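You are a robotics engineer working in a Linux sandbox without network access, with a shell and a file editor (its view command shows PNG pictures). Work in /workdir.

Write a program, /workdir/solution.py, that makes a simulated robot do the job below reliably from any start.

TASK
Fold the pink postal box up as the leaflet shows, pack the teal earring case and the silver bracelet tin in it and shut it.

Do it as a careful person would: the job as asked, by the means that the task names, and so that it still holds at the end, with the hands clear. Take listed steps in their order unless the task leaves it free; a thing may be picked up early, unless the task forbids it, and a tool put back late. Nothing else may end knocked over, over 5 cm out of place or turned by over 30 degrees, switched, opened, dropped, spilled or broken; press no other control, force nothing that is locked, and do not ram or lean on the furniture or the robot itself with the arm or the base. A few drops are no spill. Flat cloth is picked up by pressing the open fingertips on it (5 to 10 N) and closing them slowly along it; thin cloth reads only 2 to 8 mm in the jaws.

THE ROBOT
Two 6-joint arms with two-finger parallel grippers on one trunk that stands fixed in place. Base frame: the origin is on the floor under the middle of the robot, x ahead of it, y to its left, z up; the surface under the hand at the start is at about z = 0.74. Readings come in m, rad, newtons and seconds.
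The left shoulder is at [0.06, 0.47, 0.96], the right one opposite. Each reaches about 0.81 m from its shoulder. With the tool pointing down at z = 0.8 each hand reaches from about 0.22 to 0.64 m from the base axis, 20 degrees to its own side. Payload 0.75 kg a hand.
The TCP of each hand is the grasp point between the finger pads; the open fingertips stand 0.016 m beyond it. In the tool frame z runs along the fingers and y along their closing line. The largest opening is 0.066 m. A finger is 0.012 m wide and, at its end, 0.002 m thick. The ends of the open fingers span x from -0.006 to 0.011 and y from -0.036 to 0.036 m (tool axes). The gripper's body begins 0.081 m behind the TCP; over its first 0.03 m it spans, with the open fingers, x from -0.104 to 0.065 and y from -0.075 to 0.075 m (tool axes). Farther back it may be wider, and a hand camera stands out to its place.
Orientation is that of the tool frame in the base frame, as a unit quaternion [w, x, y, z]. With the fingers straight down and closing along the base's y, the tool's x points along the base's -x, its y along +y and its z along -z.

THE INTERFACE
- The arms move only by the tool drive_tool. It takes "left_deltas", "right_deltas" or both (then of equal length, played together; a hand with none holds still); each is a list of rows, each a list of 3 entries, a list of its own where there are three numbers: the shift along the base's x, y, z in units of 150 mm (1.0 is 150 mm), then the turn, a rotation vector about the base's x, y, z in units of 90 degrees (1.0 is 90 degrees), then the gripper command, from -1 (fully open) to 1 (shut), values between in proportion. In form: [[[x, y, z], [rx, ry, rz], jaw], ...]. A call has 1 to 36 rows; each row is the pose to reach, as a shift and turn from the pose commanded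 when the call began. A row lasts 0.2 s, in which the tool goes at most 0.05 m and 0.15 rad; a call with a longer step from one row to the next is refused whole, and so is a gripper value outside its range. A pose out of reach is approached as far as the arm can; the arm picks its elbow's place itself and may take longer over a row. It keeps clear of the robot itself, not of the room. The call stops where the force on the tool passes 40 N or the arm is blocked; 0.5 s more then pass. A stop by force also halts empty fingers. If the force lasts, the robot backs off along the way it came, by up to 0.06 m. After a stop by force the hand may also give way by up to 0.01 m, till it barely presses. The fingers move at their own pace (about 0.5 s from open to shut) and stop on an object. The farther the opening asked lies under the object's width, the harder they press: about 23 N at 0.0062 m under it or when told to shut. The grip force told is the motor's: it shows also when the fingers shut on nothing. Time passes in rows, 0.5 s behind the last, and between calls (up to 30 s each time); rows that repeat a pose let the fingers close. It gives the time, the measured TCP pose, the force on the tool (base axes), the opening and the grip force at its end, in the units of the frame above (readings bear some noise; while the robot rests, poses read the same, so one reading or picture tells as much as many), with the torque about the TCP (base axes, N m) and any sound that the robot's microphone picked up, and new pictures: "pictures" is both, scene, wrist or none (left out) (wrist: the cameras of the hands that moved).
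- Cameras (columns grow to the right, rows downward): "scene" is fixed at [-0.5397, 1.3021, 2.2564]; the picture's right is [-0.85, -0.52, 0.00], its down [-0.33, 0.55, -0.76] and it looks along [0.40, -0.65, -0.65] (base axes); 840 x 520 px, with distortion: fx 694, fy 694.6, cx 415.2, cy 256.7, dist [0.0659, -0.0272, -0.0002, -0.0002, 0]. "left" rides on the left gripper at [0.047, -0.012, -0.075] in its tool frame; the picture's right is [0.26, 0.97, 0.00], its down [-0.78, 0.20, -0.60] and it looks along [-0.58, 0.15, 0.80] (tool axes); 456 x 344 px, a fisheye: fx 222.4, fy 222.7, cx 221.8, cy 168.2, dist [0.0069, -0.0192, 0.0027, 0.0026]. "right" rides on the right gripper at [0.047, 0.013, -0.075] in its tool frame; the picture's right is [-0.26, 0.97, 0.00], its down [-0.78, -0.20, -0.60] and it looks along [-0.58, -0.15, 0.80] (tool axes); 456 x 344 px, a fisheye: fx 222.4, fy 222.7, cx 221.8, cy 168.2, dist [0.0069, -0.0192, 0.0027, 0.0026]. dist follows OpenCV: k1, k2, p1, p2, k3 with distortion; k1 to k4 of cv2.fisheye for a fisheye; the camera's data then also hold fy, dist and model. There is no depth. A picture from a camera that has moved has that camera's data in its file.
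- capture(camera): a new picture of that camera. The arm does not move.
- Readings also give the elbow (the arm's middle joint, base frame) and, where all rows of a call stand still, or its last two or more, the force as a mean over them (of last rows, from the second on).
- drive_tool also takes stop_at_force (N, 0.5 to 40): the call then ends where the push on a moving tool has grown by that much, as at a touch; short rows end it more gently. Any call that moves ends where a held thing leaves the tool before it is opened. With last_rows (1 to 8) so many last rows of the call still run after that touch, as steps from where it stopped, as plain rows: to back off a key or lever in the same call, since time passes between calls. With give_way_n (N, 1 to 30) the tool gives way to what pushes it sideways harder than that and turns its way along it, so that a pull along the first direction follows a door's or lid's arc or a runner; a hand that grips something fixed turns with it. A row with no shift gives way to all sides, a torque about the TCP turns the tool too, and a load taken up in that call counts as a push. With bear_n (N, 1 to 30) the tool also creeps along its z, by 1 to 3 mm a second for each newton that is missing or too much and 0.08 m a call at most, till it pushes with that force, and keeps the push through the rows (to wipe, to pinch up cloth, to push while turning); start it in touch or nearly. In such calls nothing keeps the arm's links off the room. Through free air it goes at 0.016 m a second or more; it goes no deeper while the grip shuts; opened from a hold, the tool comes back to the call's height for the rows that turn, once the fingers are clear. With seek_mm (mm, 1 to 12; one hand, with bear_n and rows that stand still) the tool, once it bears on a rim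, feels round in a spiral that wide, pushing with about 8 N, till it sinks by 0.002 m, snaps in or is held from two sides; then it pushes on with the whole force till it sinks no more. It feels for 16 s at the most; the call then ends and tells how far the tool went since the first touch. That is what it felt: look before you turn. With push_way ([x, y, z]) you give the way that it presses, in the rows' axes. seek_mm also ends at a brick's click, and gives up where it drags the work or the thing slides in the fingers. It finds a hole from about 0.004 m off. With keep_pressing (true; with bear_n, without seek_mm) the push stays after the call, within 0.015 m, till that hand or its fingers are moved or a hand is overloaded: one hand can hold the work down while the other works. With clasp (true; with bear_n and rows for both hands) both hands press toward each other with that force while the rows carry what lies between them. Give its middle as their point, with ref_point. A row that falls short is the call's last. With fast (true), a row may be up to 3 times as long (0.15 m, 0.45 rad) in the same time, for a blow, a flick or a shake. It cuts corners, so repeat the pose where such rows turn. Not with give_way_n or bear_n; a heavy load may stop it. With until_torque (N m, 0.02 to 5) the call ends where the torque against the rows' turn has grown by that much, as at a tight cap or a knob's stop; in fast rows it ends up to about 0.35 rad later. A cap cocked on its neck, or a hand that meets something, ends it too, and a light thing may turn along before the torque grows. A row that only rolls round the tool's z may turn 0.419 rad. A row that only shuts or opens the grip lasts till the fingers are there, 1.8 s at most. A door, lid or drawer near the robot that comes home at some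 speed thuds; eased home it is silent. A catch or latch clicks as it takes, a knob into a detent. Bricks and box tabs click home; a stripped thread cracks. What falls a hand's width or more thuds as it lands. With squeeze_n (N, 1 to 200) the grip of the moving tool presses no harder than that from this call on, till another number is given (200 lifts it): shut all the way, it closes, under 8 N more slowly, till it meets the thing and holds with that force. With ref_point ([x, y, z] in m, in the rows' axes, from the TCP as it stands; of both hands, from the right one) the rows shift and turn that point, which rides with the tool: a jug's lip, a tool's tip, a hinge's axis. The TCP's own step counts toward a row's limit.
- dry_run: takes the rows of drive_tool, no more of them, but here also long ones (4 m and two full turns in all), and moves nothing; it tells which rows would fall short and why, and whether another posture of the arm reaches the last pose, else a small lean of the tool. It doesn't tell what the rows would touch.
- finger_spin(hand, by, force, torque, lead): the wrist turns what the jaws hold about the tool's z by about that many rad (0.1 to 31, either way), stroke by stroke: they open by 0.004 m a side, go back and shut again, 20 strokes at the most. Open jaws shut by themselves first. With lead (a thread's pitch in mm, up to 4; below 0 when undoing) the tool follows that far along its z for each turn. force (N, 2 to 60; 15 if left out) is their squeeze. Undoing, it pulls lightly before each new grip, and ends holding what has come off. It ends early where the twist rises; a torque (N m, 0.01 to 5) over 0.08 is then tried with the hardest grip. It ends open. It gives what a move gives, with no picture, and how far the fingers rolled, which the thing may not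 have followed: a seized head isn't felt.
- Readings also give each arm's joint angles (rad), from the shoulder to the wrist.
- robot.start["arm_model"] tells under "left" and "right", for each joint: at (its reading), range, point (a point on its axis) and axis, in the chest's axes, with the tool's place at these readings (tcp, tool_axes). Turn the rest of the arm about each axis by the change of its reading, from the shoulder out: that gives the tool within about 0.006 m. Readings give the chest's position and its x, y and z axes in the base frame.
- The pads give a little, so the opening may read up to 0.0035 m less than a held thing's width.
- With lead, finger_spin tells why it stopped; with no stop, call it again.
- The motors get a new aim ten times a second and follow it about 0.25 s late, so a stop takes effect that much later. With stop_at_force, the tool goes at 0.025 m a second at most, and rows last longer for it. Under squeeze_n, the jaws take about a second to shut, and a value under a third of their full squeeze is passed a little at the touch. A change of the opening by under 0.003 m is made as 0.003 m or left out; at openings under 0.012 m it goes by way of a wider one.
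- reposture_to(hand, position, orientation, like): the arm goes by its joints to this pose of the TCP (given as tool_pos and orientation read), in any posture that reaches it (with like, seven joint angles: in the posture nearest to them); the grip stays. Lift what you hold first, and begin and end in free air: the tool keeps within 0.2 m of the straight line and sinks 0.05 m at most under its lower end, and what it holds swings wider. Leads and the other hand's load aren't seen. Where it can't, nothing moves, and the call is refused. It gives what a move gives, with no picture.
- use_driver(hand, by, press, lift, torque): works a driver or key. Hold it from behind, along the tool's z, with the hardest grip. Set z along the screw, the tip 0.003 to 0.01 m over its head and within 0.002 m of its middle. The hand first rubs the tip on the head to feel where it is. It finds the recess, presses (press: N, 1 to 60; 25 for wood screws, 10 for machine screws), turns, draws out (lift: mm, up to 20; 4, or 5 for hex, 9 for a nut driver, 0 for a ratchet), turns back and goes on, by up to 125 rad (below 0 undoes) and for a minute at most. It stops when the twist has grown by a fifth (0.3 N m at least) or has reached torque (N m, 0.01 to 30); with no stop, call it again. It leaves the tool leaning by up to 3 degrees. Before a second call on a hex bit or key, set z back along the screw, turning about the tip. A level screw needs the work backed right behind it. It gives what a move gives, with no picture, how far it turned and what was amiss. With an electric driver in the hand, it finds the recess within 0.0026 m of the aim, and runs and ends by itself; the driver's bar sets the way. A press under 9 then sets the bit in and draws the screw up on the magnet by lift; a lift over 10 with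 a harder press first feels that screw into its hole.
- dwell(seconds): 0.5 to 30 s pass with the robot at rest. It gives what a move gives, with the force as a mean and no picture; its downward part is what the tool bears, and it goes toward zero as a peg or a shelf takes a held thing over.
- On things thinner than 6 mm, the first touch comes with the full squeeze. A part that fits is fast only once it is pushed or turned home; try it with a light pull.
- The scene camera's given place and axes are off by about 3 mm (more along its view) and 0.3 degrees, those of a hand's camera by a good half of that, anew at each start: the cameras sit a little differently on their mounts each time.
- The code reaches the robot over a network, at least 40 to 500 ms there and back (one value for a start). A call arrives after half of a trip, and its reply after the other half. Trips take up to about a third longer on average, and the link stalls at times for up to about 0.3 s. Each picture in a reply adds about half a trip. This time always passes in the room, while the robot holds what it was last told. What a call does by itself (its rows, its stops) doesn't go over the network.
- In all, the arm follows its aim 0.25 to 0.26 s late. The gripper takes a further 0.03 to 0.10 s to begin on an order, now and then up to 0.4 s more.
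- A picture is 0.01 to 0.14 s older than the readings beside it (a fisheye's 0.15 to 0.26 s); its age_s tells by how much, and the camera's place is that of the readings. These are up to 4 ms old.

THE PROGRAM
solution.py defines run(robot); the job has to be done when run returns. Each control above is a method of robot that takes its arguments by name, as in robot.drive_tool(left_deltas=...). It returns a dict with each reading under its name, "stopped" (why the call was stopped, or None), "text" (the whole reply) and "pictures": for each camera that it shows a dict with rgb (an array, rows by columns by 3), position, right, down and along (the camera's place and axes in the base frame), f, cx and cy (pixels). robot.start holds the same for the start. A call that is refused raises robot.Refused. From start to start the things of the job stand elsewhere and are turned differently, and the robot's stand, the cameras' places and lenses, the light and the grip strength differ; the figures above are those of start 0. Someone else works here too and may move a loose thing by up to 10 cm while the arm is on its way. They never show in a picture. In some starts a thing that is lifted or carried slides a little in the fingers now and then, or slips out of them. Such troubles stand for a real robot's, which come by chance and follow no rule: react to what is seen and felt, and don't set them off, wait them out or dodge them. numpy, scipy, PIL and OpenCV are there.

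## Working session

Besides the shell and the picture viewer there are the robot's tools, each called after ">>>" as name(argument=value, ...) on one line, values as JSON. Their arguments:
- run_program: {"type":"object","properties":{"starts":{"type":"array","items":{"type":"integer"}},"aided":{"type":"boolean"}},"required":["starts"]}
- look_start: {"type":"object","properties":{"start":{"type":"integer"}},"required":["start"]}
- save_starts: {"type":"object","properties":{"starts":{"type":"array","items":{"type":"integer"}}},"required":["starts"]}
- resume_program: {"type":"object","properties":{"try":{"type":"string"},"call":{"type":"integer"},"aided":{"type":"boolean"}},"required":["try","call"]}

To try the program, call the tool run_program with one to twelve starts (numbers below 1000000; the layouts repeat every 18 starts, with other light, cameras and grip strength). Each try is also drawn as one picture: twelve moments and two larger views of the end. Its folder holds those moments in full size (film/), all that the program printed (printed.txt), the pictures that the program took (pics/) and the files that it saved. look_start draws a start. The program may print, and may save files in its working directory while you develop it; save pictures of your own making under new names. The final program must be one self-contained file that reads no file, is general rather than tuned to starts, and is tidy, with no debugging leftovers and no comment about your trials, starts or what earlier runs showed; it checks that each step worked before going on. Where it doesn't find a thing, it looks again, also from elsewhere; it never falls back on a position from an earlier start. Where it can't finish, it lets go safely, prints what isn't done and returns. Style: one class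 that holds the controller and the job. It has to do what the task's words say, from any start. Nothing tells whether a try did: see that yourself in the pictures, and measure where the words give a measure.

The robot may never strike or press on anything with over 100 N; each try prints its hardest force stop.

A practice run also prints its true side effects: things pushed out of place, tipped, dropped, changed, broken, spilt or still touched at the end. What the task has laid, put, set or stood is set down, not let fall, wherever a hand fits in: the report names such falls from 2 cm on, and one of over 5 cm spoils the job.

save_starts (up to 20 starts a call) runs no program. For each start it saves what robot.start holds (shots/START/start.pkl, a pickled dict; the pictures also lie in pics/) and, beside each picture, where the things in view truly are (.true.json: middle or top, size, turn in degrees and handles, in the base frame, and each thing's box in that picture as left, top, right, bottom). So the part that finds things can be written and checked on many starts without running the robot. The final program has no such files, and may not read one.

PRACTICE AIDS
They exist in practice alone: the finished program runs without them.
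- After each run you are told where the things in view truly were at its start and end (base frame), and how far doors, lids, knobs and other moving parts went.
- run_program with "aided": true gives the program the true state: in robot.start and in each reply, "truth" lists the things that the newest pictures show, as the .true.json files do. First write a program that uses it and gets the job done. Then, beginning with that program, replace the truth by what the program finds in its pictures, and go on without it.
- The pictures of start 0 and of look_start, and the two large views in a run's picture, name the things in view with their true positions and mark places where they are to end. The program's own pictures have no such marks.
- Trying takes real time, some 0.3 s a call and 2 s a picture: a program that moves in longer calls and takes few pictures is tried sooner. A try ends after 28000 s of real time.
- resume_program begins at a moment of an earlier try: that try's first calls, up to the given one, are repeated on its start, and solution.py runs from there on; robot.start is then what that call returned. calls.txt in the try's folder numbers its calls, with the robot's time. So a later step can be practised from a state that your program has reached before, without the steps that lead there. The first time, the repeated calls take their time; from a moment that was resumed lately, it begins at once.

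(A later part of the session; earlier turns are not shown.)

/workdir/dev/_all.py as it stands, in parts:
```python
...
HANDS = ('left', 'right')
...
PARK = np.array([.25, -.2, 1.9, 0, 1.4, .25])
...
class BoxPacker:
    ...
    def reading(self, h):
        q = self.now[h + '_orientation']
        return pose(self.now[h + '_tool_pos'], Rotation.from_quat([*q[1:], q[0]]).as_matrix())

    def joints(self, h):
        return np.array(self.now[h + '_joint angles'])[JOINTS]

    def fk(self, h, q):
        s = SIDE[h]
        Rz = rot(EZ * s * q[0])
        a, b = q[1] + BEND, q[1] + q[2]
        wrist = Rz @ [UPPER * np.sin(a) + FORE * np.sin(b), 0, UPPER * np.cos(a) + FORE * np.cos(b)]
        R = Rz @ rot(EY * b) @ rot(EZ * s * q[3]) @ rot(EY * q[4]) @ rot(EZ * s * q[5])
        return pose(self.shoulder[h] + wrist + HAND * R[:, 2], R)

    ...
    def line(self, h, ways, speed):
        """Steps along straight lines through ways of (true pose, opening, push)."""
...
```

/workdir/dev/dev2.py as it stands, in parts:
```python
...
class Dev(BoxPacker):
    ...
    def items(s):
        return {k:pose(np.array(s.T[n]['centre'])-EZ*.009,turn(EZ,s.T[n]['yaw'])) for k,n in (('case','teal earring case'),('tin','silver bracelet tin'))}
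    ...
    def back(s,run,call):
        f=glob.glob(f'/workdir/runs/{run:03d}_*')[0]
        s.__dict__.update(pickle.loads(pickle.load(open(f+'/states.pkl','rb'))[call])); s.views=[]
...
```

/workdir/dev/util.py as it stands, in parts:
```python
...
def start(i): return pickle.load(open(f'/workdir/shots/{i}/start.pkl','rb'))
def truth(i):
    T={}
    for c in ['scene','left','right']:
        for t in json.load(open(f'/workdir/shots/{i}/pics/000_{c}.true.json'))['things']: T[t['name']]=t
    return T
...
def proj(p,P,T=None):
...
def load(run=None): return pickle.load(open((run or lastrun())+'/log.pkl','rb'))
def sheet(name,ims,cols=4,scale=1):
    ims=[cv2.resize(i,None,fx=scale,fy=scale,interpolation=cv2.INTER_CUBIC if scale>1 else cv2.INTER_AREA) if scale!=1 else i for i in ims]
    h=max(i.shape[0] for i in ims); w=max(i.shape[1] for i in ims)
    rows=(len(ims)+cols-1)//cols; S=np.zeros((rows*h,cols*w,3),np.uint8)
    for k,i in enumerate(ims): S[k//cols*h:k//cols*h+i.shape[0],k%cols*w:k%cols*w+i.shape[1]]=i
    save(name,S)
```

View /workdir/pics/ov.png

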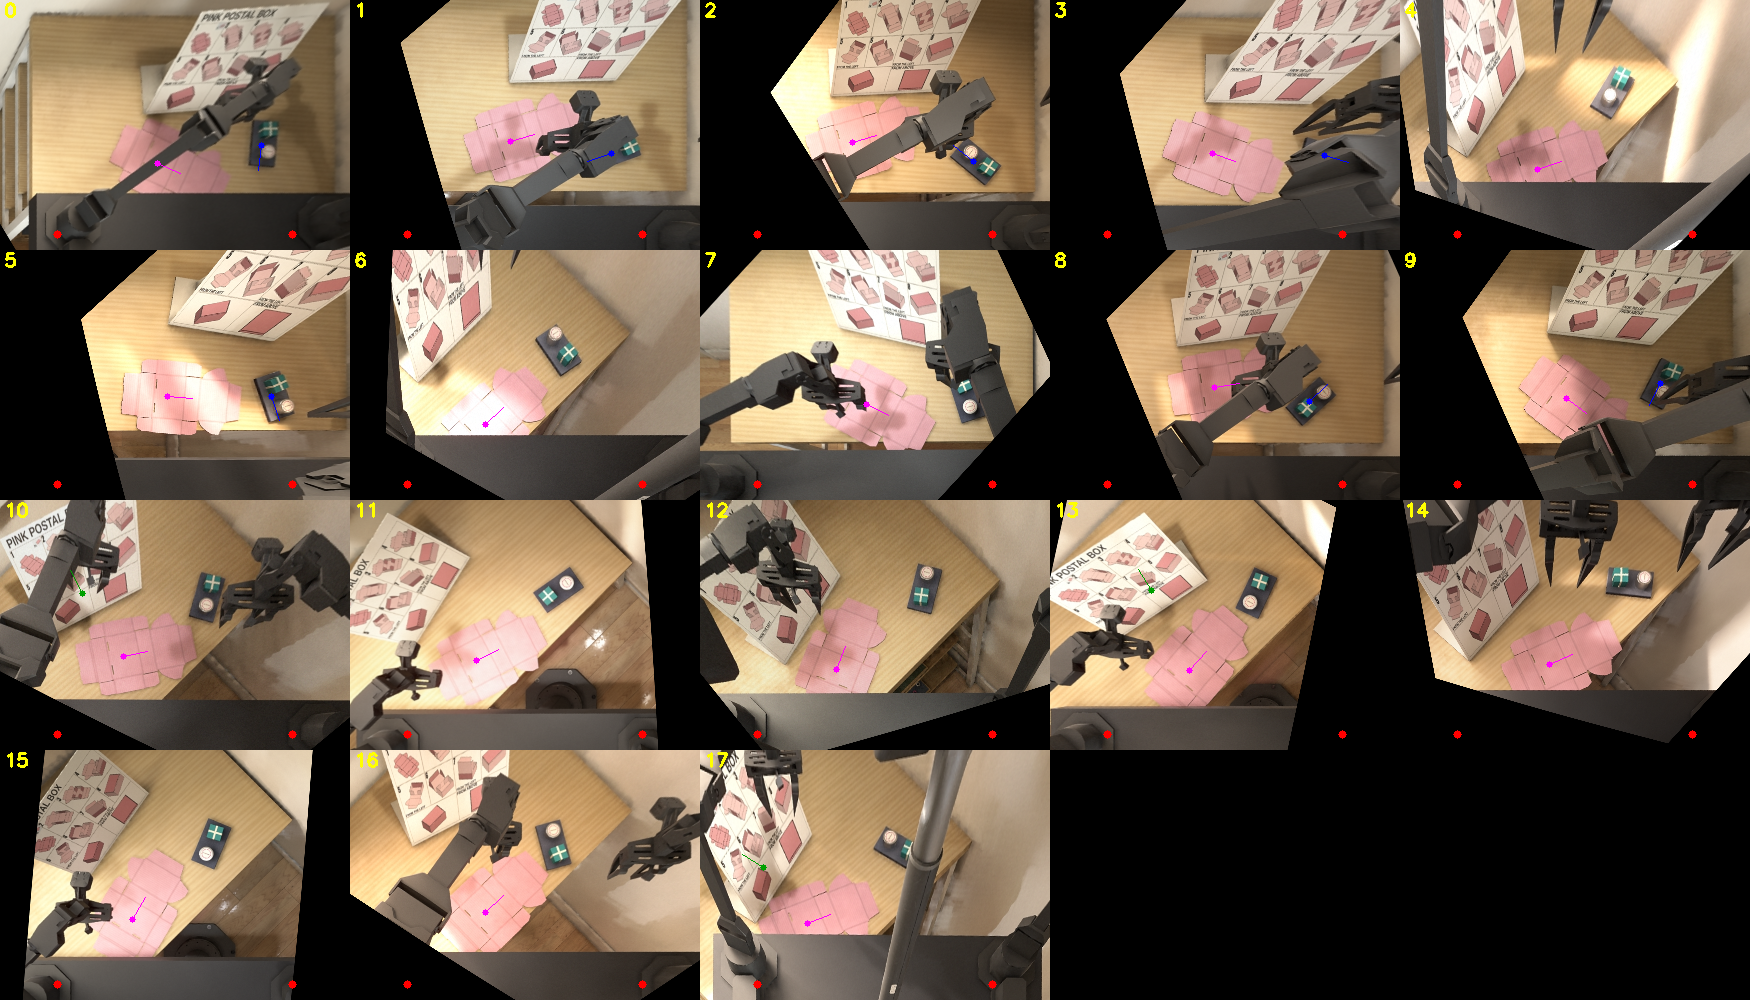

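```bash
cd /workdir/dev; cat > a8.py <<'EOF'
from dev2 import *
import util
class R: pass
for i in range(18):
    r=R(); r.start=util.start(i); s=BoxPacker(r)
    print(i,*[f"{h[0]} {s.reading(h)[:3,3].round(2)} z{s.reading(h)[:3,2].round(1)} q{s.joints(h).round(1)}" for h in HANDS])
print(s.fk('left',PARK),s.limits)
print(s.mount['left'],s.mount['right'])
EOF
python3 a8.py
```

```text
0 l [0.35 0.06 0.97] z[-0.  0. -1.] q[1.  0.6 1.1 0.  1.6 1. ] r [ 0.4  -0.36  1.04] z[-0. -0. -1.] q[ 0.3  0.   1.6 -0.   1.5  0.3]
1 l [0.35 0.05 0.98] z[-0.  0. -1.] q[1.  0.6 1.  0.  1.6 1. ] r [ 0.37 -0.38  1.01] z[-0. -0. -1.] q[ 0.3 -0.1  1.8  0.   1.4  0.3]
2 l [0.29 0.02 1.05] z[-0.  0. -1.] q[1.1 0.6 0.7 0.  1.9 1.1] r [ 0.4  -0.35  1.06] z[-0. -0. -1.] q[0.3 0.  1.5 0.  1.6 0.3]
3 l [0.35 0.02 0.99] z[-0.  0. -1.] q[1.  0.7 0.7 0.  1.7 1. ] r [ 0.38 -0.31  0.99] z[-0. -0. -1.] q[0.5 0.  1.8 0.  1.4 0.5]
4 l [0.33 0.13 1.03] z[-0.  0. -1.] q[0.9 0.3 1.3 0.  1.6 0.9] r [ 0.27 -0.64  0.98] z[-0.  0. -1.] q[-0.7 -0.3  2.1  0.   1.3 -0.7]
5 l [0.29 0.03 1.06] z[-0.  0. -1.] q[1.1 0.6 0.8 0.  1.8 1.1] r [ 0.33 -0.3   1.02] z[-0. -0. -1.] q[ 0.6 -0.1  1.8  0.   1.4  0.6]
6 l [0.35 0.23 1.07] z[-0.  0. -1.] q[0.7 0.1 1.4 0.  1.6 0.7] r [ 0.27 -0.63  1.04] z[-0.  0. -1.] q[-0.6 -0.3  1.9 -0.   1.5 -0.6]
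7 l [ 0.29 -0.03  0.94] z[-0.  0. -1.] q[1.1 0.8 0.8 0.  1.6 1.1] r [ 0.3  -0.38  1.06] z[-0. -0. -1.] q[ 0.4 -0.3  1.9  0.   1.6  0.4]
8 l [0.35 0.06 0.97] z[-0.  0. -1.] q[1.  0.6 1.  0.  1.6 1. ] r [ 0.36 -0.27  1.07] z[-0. -0. -1.] q[0.6 0.  1.5 0.  1.6 0.6]
9 l [0.29 0.01 1.06] z[-0.  0. -1.] q[1.1 0.7 0.4 0.  2.  1.1] r [ 0.41 -0.43  1.06] z[-0. -0. -1.] q[ 0.1 -0.   1.6  0.   1.6  0.1]
10 l [0.45 0.34 1.01] z[-0.  0. -1.] q[0.3 0.2 1.5 0.  1.5 0.3] r [ 0.35 -0.06  1.02] z[-0. -0. -1.] q[1.  0.5 0.9 0.  1.7 0.9]
11 l [0.35 0.23 0.99] z[-0.  0. -1.] q[0.7 0.1 1.7 0.  1.4 0.7] r [ 0.36 -0.68  0.98] z[-0.  0. -1.] q[-0.6  0.1  1.8 -0.   1.3 -0.6]
12 l [0.33 0.12 1.01] z[-0.  0. -1.] q[0.9 0.3 1.3 0.  1.5 0.9] r [ 0.31 -0.73  1.01] z[-0.  0. -1.] q[-0.8  0.   1.7 -0.   1.4 -0.8]
13 l [0.38 0.17 0.99] z[-0.  0. -1.] q[0.7 0.3 1.4 0.  1.5 0.7] r [ 0.27 -0.64  1.07] z[-0.  0. -1.] q[-0.7 -0.3  1.8 -0.   1.6 -0.7]
14 l [0.34 0.11 1.02] z[-0.  0. -1.] q[0.9 0.4 1.2 0.  1.6 0.9] r [ 0.31 -0.17  1.07] z[-0. -0. -1.] q[0.9 0.1 1.4 0.  1.7 0.9]
15 l [0.37 0.19 1.01] z[-0.  0. -1.] q[0.7 0.2 1.5 0.  1.5 0.7] r [ 0.33 -0.71  0.98] z[-0.  0. -1.] q[-0.7  0.1  1.8 -0.   1.3 -0.7]
16 l [0.42 0.23 0.98] z[-0.  0. -1.] q[0.6 0.3 1.4 0.  1.4 0.6] r [ 0.38 -0.18  0.98] z[-0. -0. -1.] q[0.7 0.3 1.5 0.  1.4 0.7]
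17 l [0.38 0.32 1.03] z[-0.  0. -1.] q[0.5 0.  1.7 0.  1.5 0.4] r [ 0.29 -0.61  1.05] z[-0.  0. -1.] q[-0.6 -0.3  1.9 -0.   1.5 -0.6]
[[-0.9992  0.0002  0.0403  0.355 ]
 [-0.0002  0.9999 -0.0103  0.3946]
 [-0.0403 -0.0103 -0.9991  1.0275]
 [ 0.      0.      0.      1.    ]] [[-3.0543  3.0543]
 [-1.8151  1.2217]
 [ 0.0349  3.1067]
 [-3.0543  3.0543]
 [-1.8326  2.1991]
 [-3.0543  3.0543]]
[[ 0.2548 -0.7757 -0.5774  0.0477]
 [ 0.967   0.2034  0.1535 -0.012 ]
 [-0.0016 -0.5975  0.8019 -0.076 ]
 [ 0.      0.      0.      1.    ]] [[-0.2566 -0.7749 -0.5776  0.0476]
 [ 0.9665 -0.2069 -0.1519  0.0128]
 [-0.0018 -0.5972  0.8021 -0.0752]
 [ 0.      0.      0.      1.    ]]
```

```bash
cd /workdir/dev; cat > a8.py <<'EOF'
from util import *
sheet('viz',[start(i)['pictures']['left']['rgb'] for i in (0,4,6,8,11,13,15,17)],cols=4)
EOF
python3 a8.py
```

```text
(no output)
```

View /workdir/pics/viz.png

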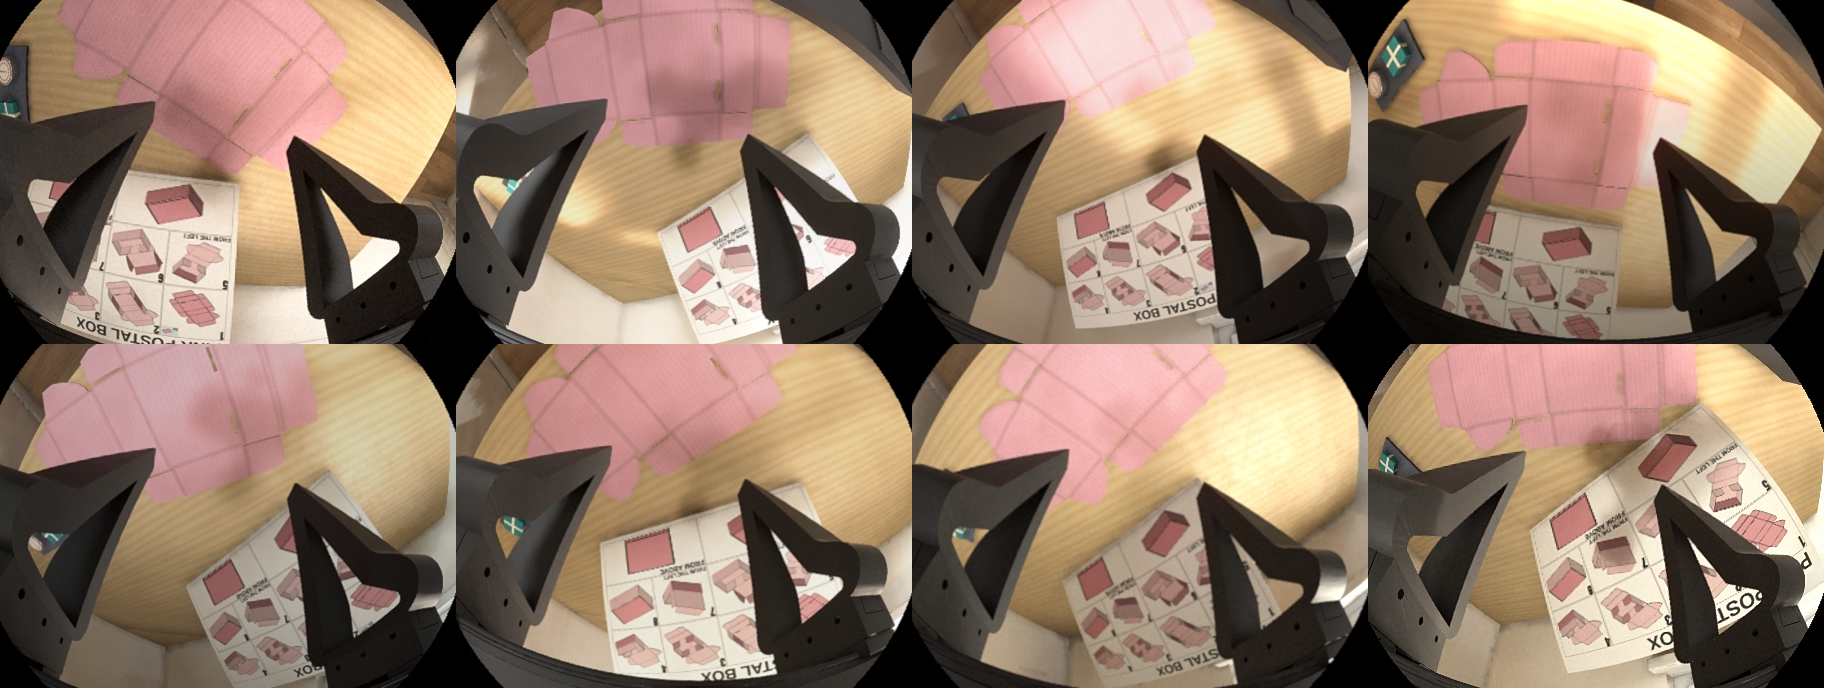

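```bash
cd /workdir/dev; cat > a8.py <<'EOF'
from util import *
import sys
ims=[]
for run,idx in ((35,[.1,.35,.6,.95]),(37,[.9]),(39,[.5,.99]),(42,[.6]),(43,[.3,.99]),(48,[.2]),(51,[.1])):
    log,_=load(glob.glob(f'/workdir/runs/{run:03d}_*')[0])
    caps=[e for e in log[1:] if e[0]=='capture' and e[1]['camera']!='scene']
    for f in idx:
        e=caps[int(f*len(caps))]; im=e[2]['pictures'][e[1]['camera']]['rgb'].copy(); cv2.putText(im,f"{run}/{e[3]['n']}",(4,16),0,.6,(255,255,0),2); ims.append(im)
sheet('viz',ims,cols=4)
EOF
python3 a8.py
```

```text
(no output)
```

View /workdir/pics/viz.png

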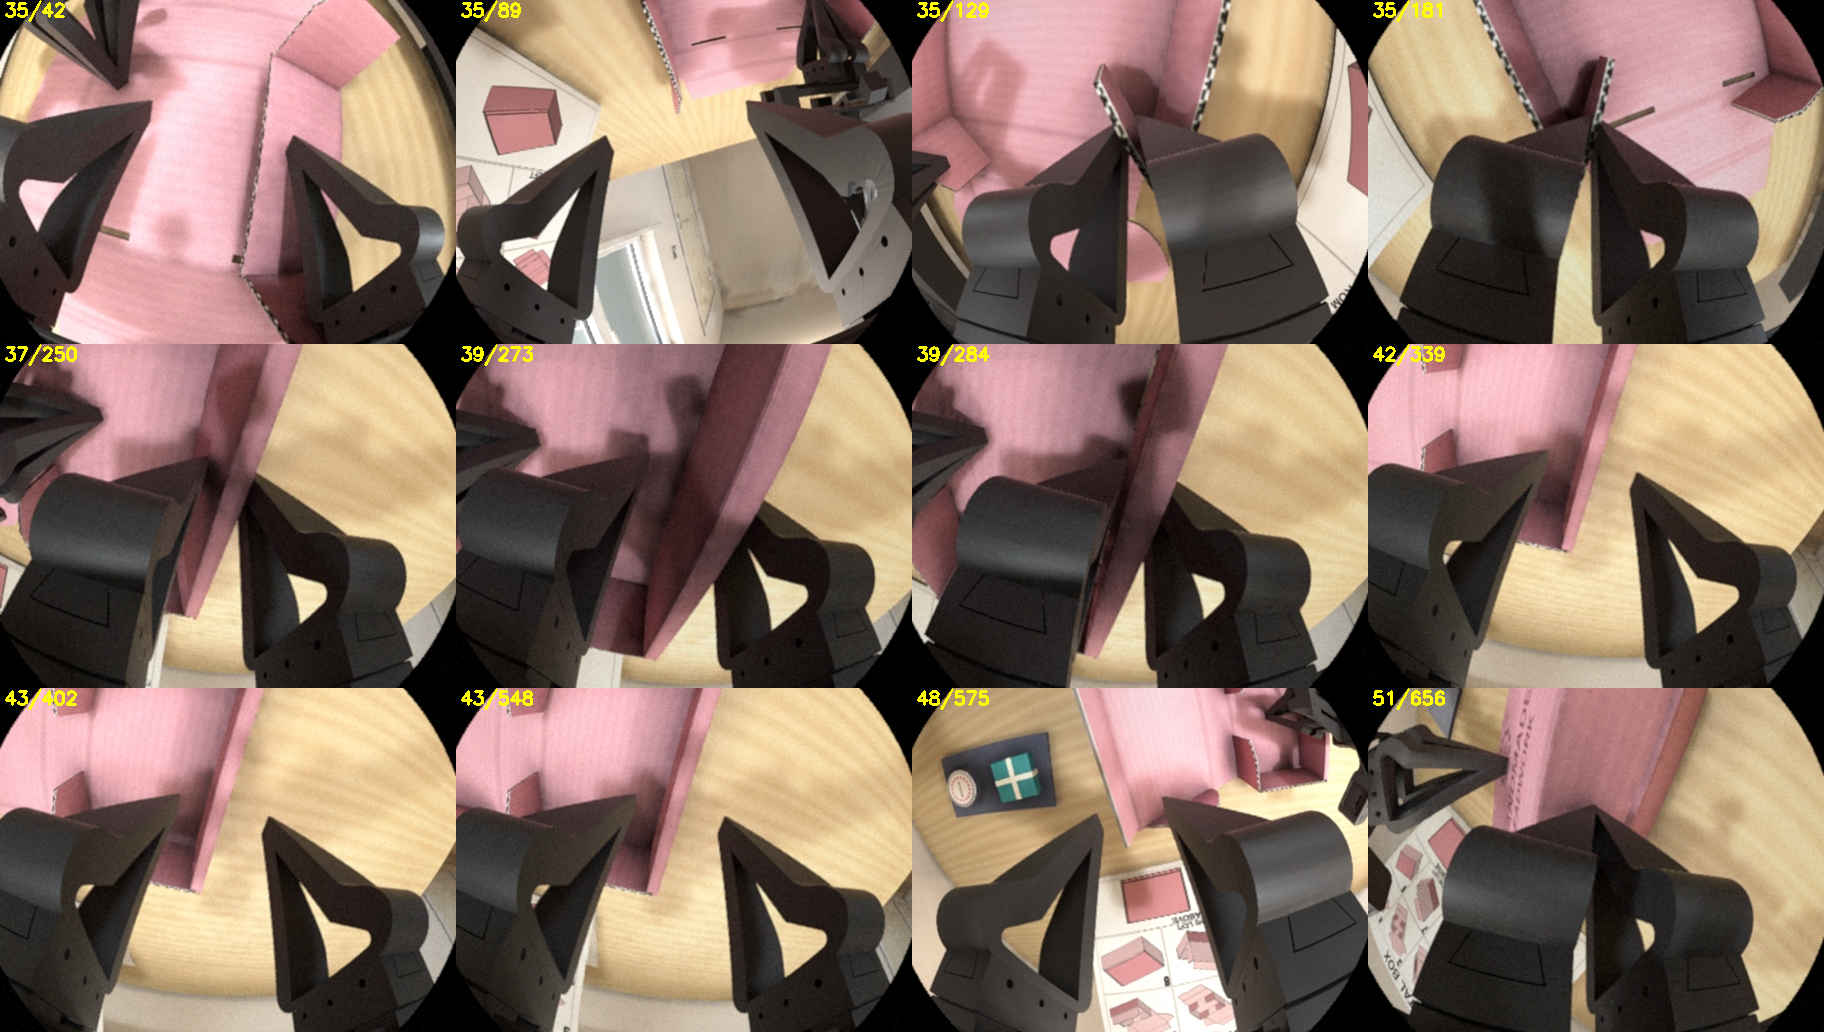

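```bash
cd /workdir/dev; cat > a8.py <<'EOF'
from util import *
ims=[]
for i in (10,13,17):
    T=truth(i); t=T['leaflet']; 
    if i==10: print(t); print({k:v for k,v in T['grey order pad'].items()} if 'grey order pad' in T else '')
    a=np.radians(t['yaw']); ex=np.array([np.cos(a),np.sin(a),0]); back=np.array([-np.sin(a),np.cos(a),0]); up=back*np.sin(np.radians(27))+np.array([0,0,np.cos(np.radians(27))])
    U,V=np.meshgrid(np.arange(-.26,.26,.001),np.arange(.19,-.19,-.001))
    P=np.array(t['centre'])+U[...,None]*ex+V[...,None]*up
    p=start(i)['pictures']['scene']; uv=proj(p,P).astype(np.float32); ims.append(cv2.remap(p['rgb'],uv[...,0],uv[...,1],cv2.INTER_LINEAR))
sheet('viz',ims,cols=3)
for n in ('grey order pad','teal earring case','silver bracelet tin'): print(truth(3)[n])
EOF
python3 a8.py
```

```text
{'name': 'leaflet', 'centre': [0.628, 0.37, 0.873], 'size': [0.42, 0.193, 0.265], 'yaw': -62.0, 'tilt': 0, 'foot_top_z': [0.74, 1.005], 'box': [358, 44, 469, 240]}

{'name': 'grey order pad', 'centre': [0.378, -0.398, 0.744], 'size': [0.1, 0.18, 0.008], 'yaw': 164.0, 'tilt': 0, 'foot_top_z': [0.74, 0.748], 'box': [100, 43, 230, 118]}
{'name': 'teal earring case', 'centre': [0.391, -0.354, 0.757], 'size': [0.054, 0.054, 0.018], 'yaw': 170.0, 'tilt': 0, 'foot_top_z': [0.748, 0.766], 'box': [171, 62, 217, 103]}
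{'name': 'silver bracelet tin', 'centre': [0.366, -0.441, 0.757], 'size': [0.056, 0.056, 0.018], 'yaw': 164.0, 'tilt': 0, 'foot_top_z': [0.748, 0.766], 'box': [114, 64, 156, 105]}
```

View /workdir/pics/viz.png

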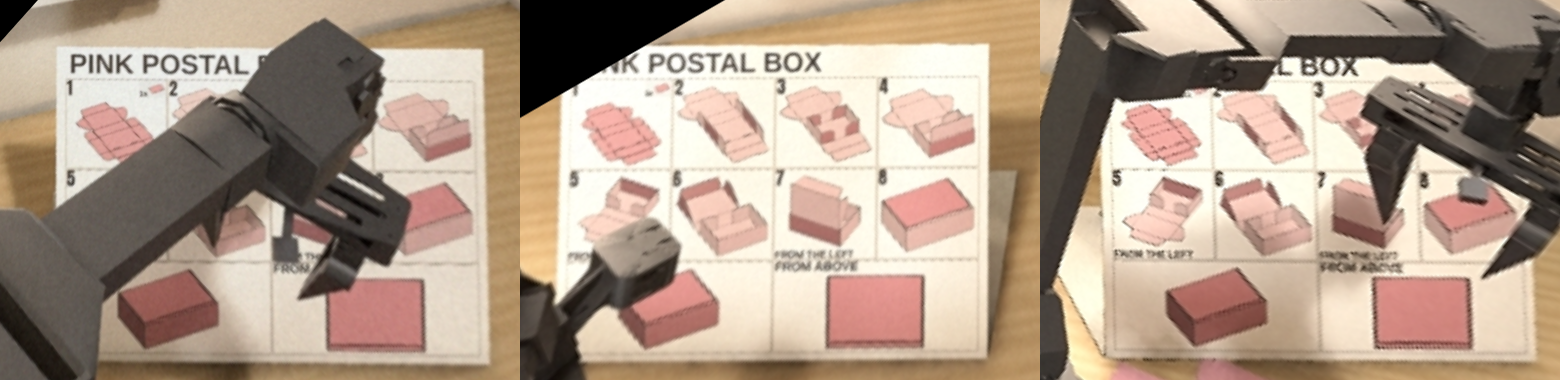

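```bash
cd /workdir/dev; cat > a8.py <<'EOF'
from util import *
import fit0
H=np.full((600,900,3),255,np.uint8); acc=np.zeros((600,900)); col=np.zeros((600,900,3))
for i in range(18):
  for c in('left','right'):
    f=cv2.GaussianBlur(start(i)['pictures'][c]['rgb'].astype(np.float32),(0,0),.7); r,g,b=f.transpose(2,0,1); L=f.mean(-1)+20
    ok=f.max(-1)>45
    x=((r-g)/L*700+200).astype(int).clip(0,899)[ok]; y=(250-(b-g)/L*700).astype(int).clip(0,599)[ok]
    np.add.at(acc,(y,x),1); np.add.at(col,(y,x),f[ok])
m=acc>6; H[m]=(col[m]/acc[m][:,None]).astype(np.uint8)
for v in np.arange(-.2,1.01,.1): cv2.line(H,(int(v*700+200),0),(int(v*700+200),599),(200,200,255) if abs(v)>.01 else (0,0,255),1)
for v in np.arange(-.5,.31,.1): cv2.line(H,(0,int(250-v*700)),(899,int(250-v*700)),(200,200,255) if abs(v)>.01 else (0,0,255),1)
D=cv2.applyColorMap(np.uint8(np.log1p(acc)/np.log1p(acc.max())*255),cv2.COLORMAP_JET)[...,::-1]
sheet('viz',[H,D],cols=2,scale=.85)
EOF
python3 a8.py
```

```text
(no output)
```

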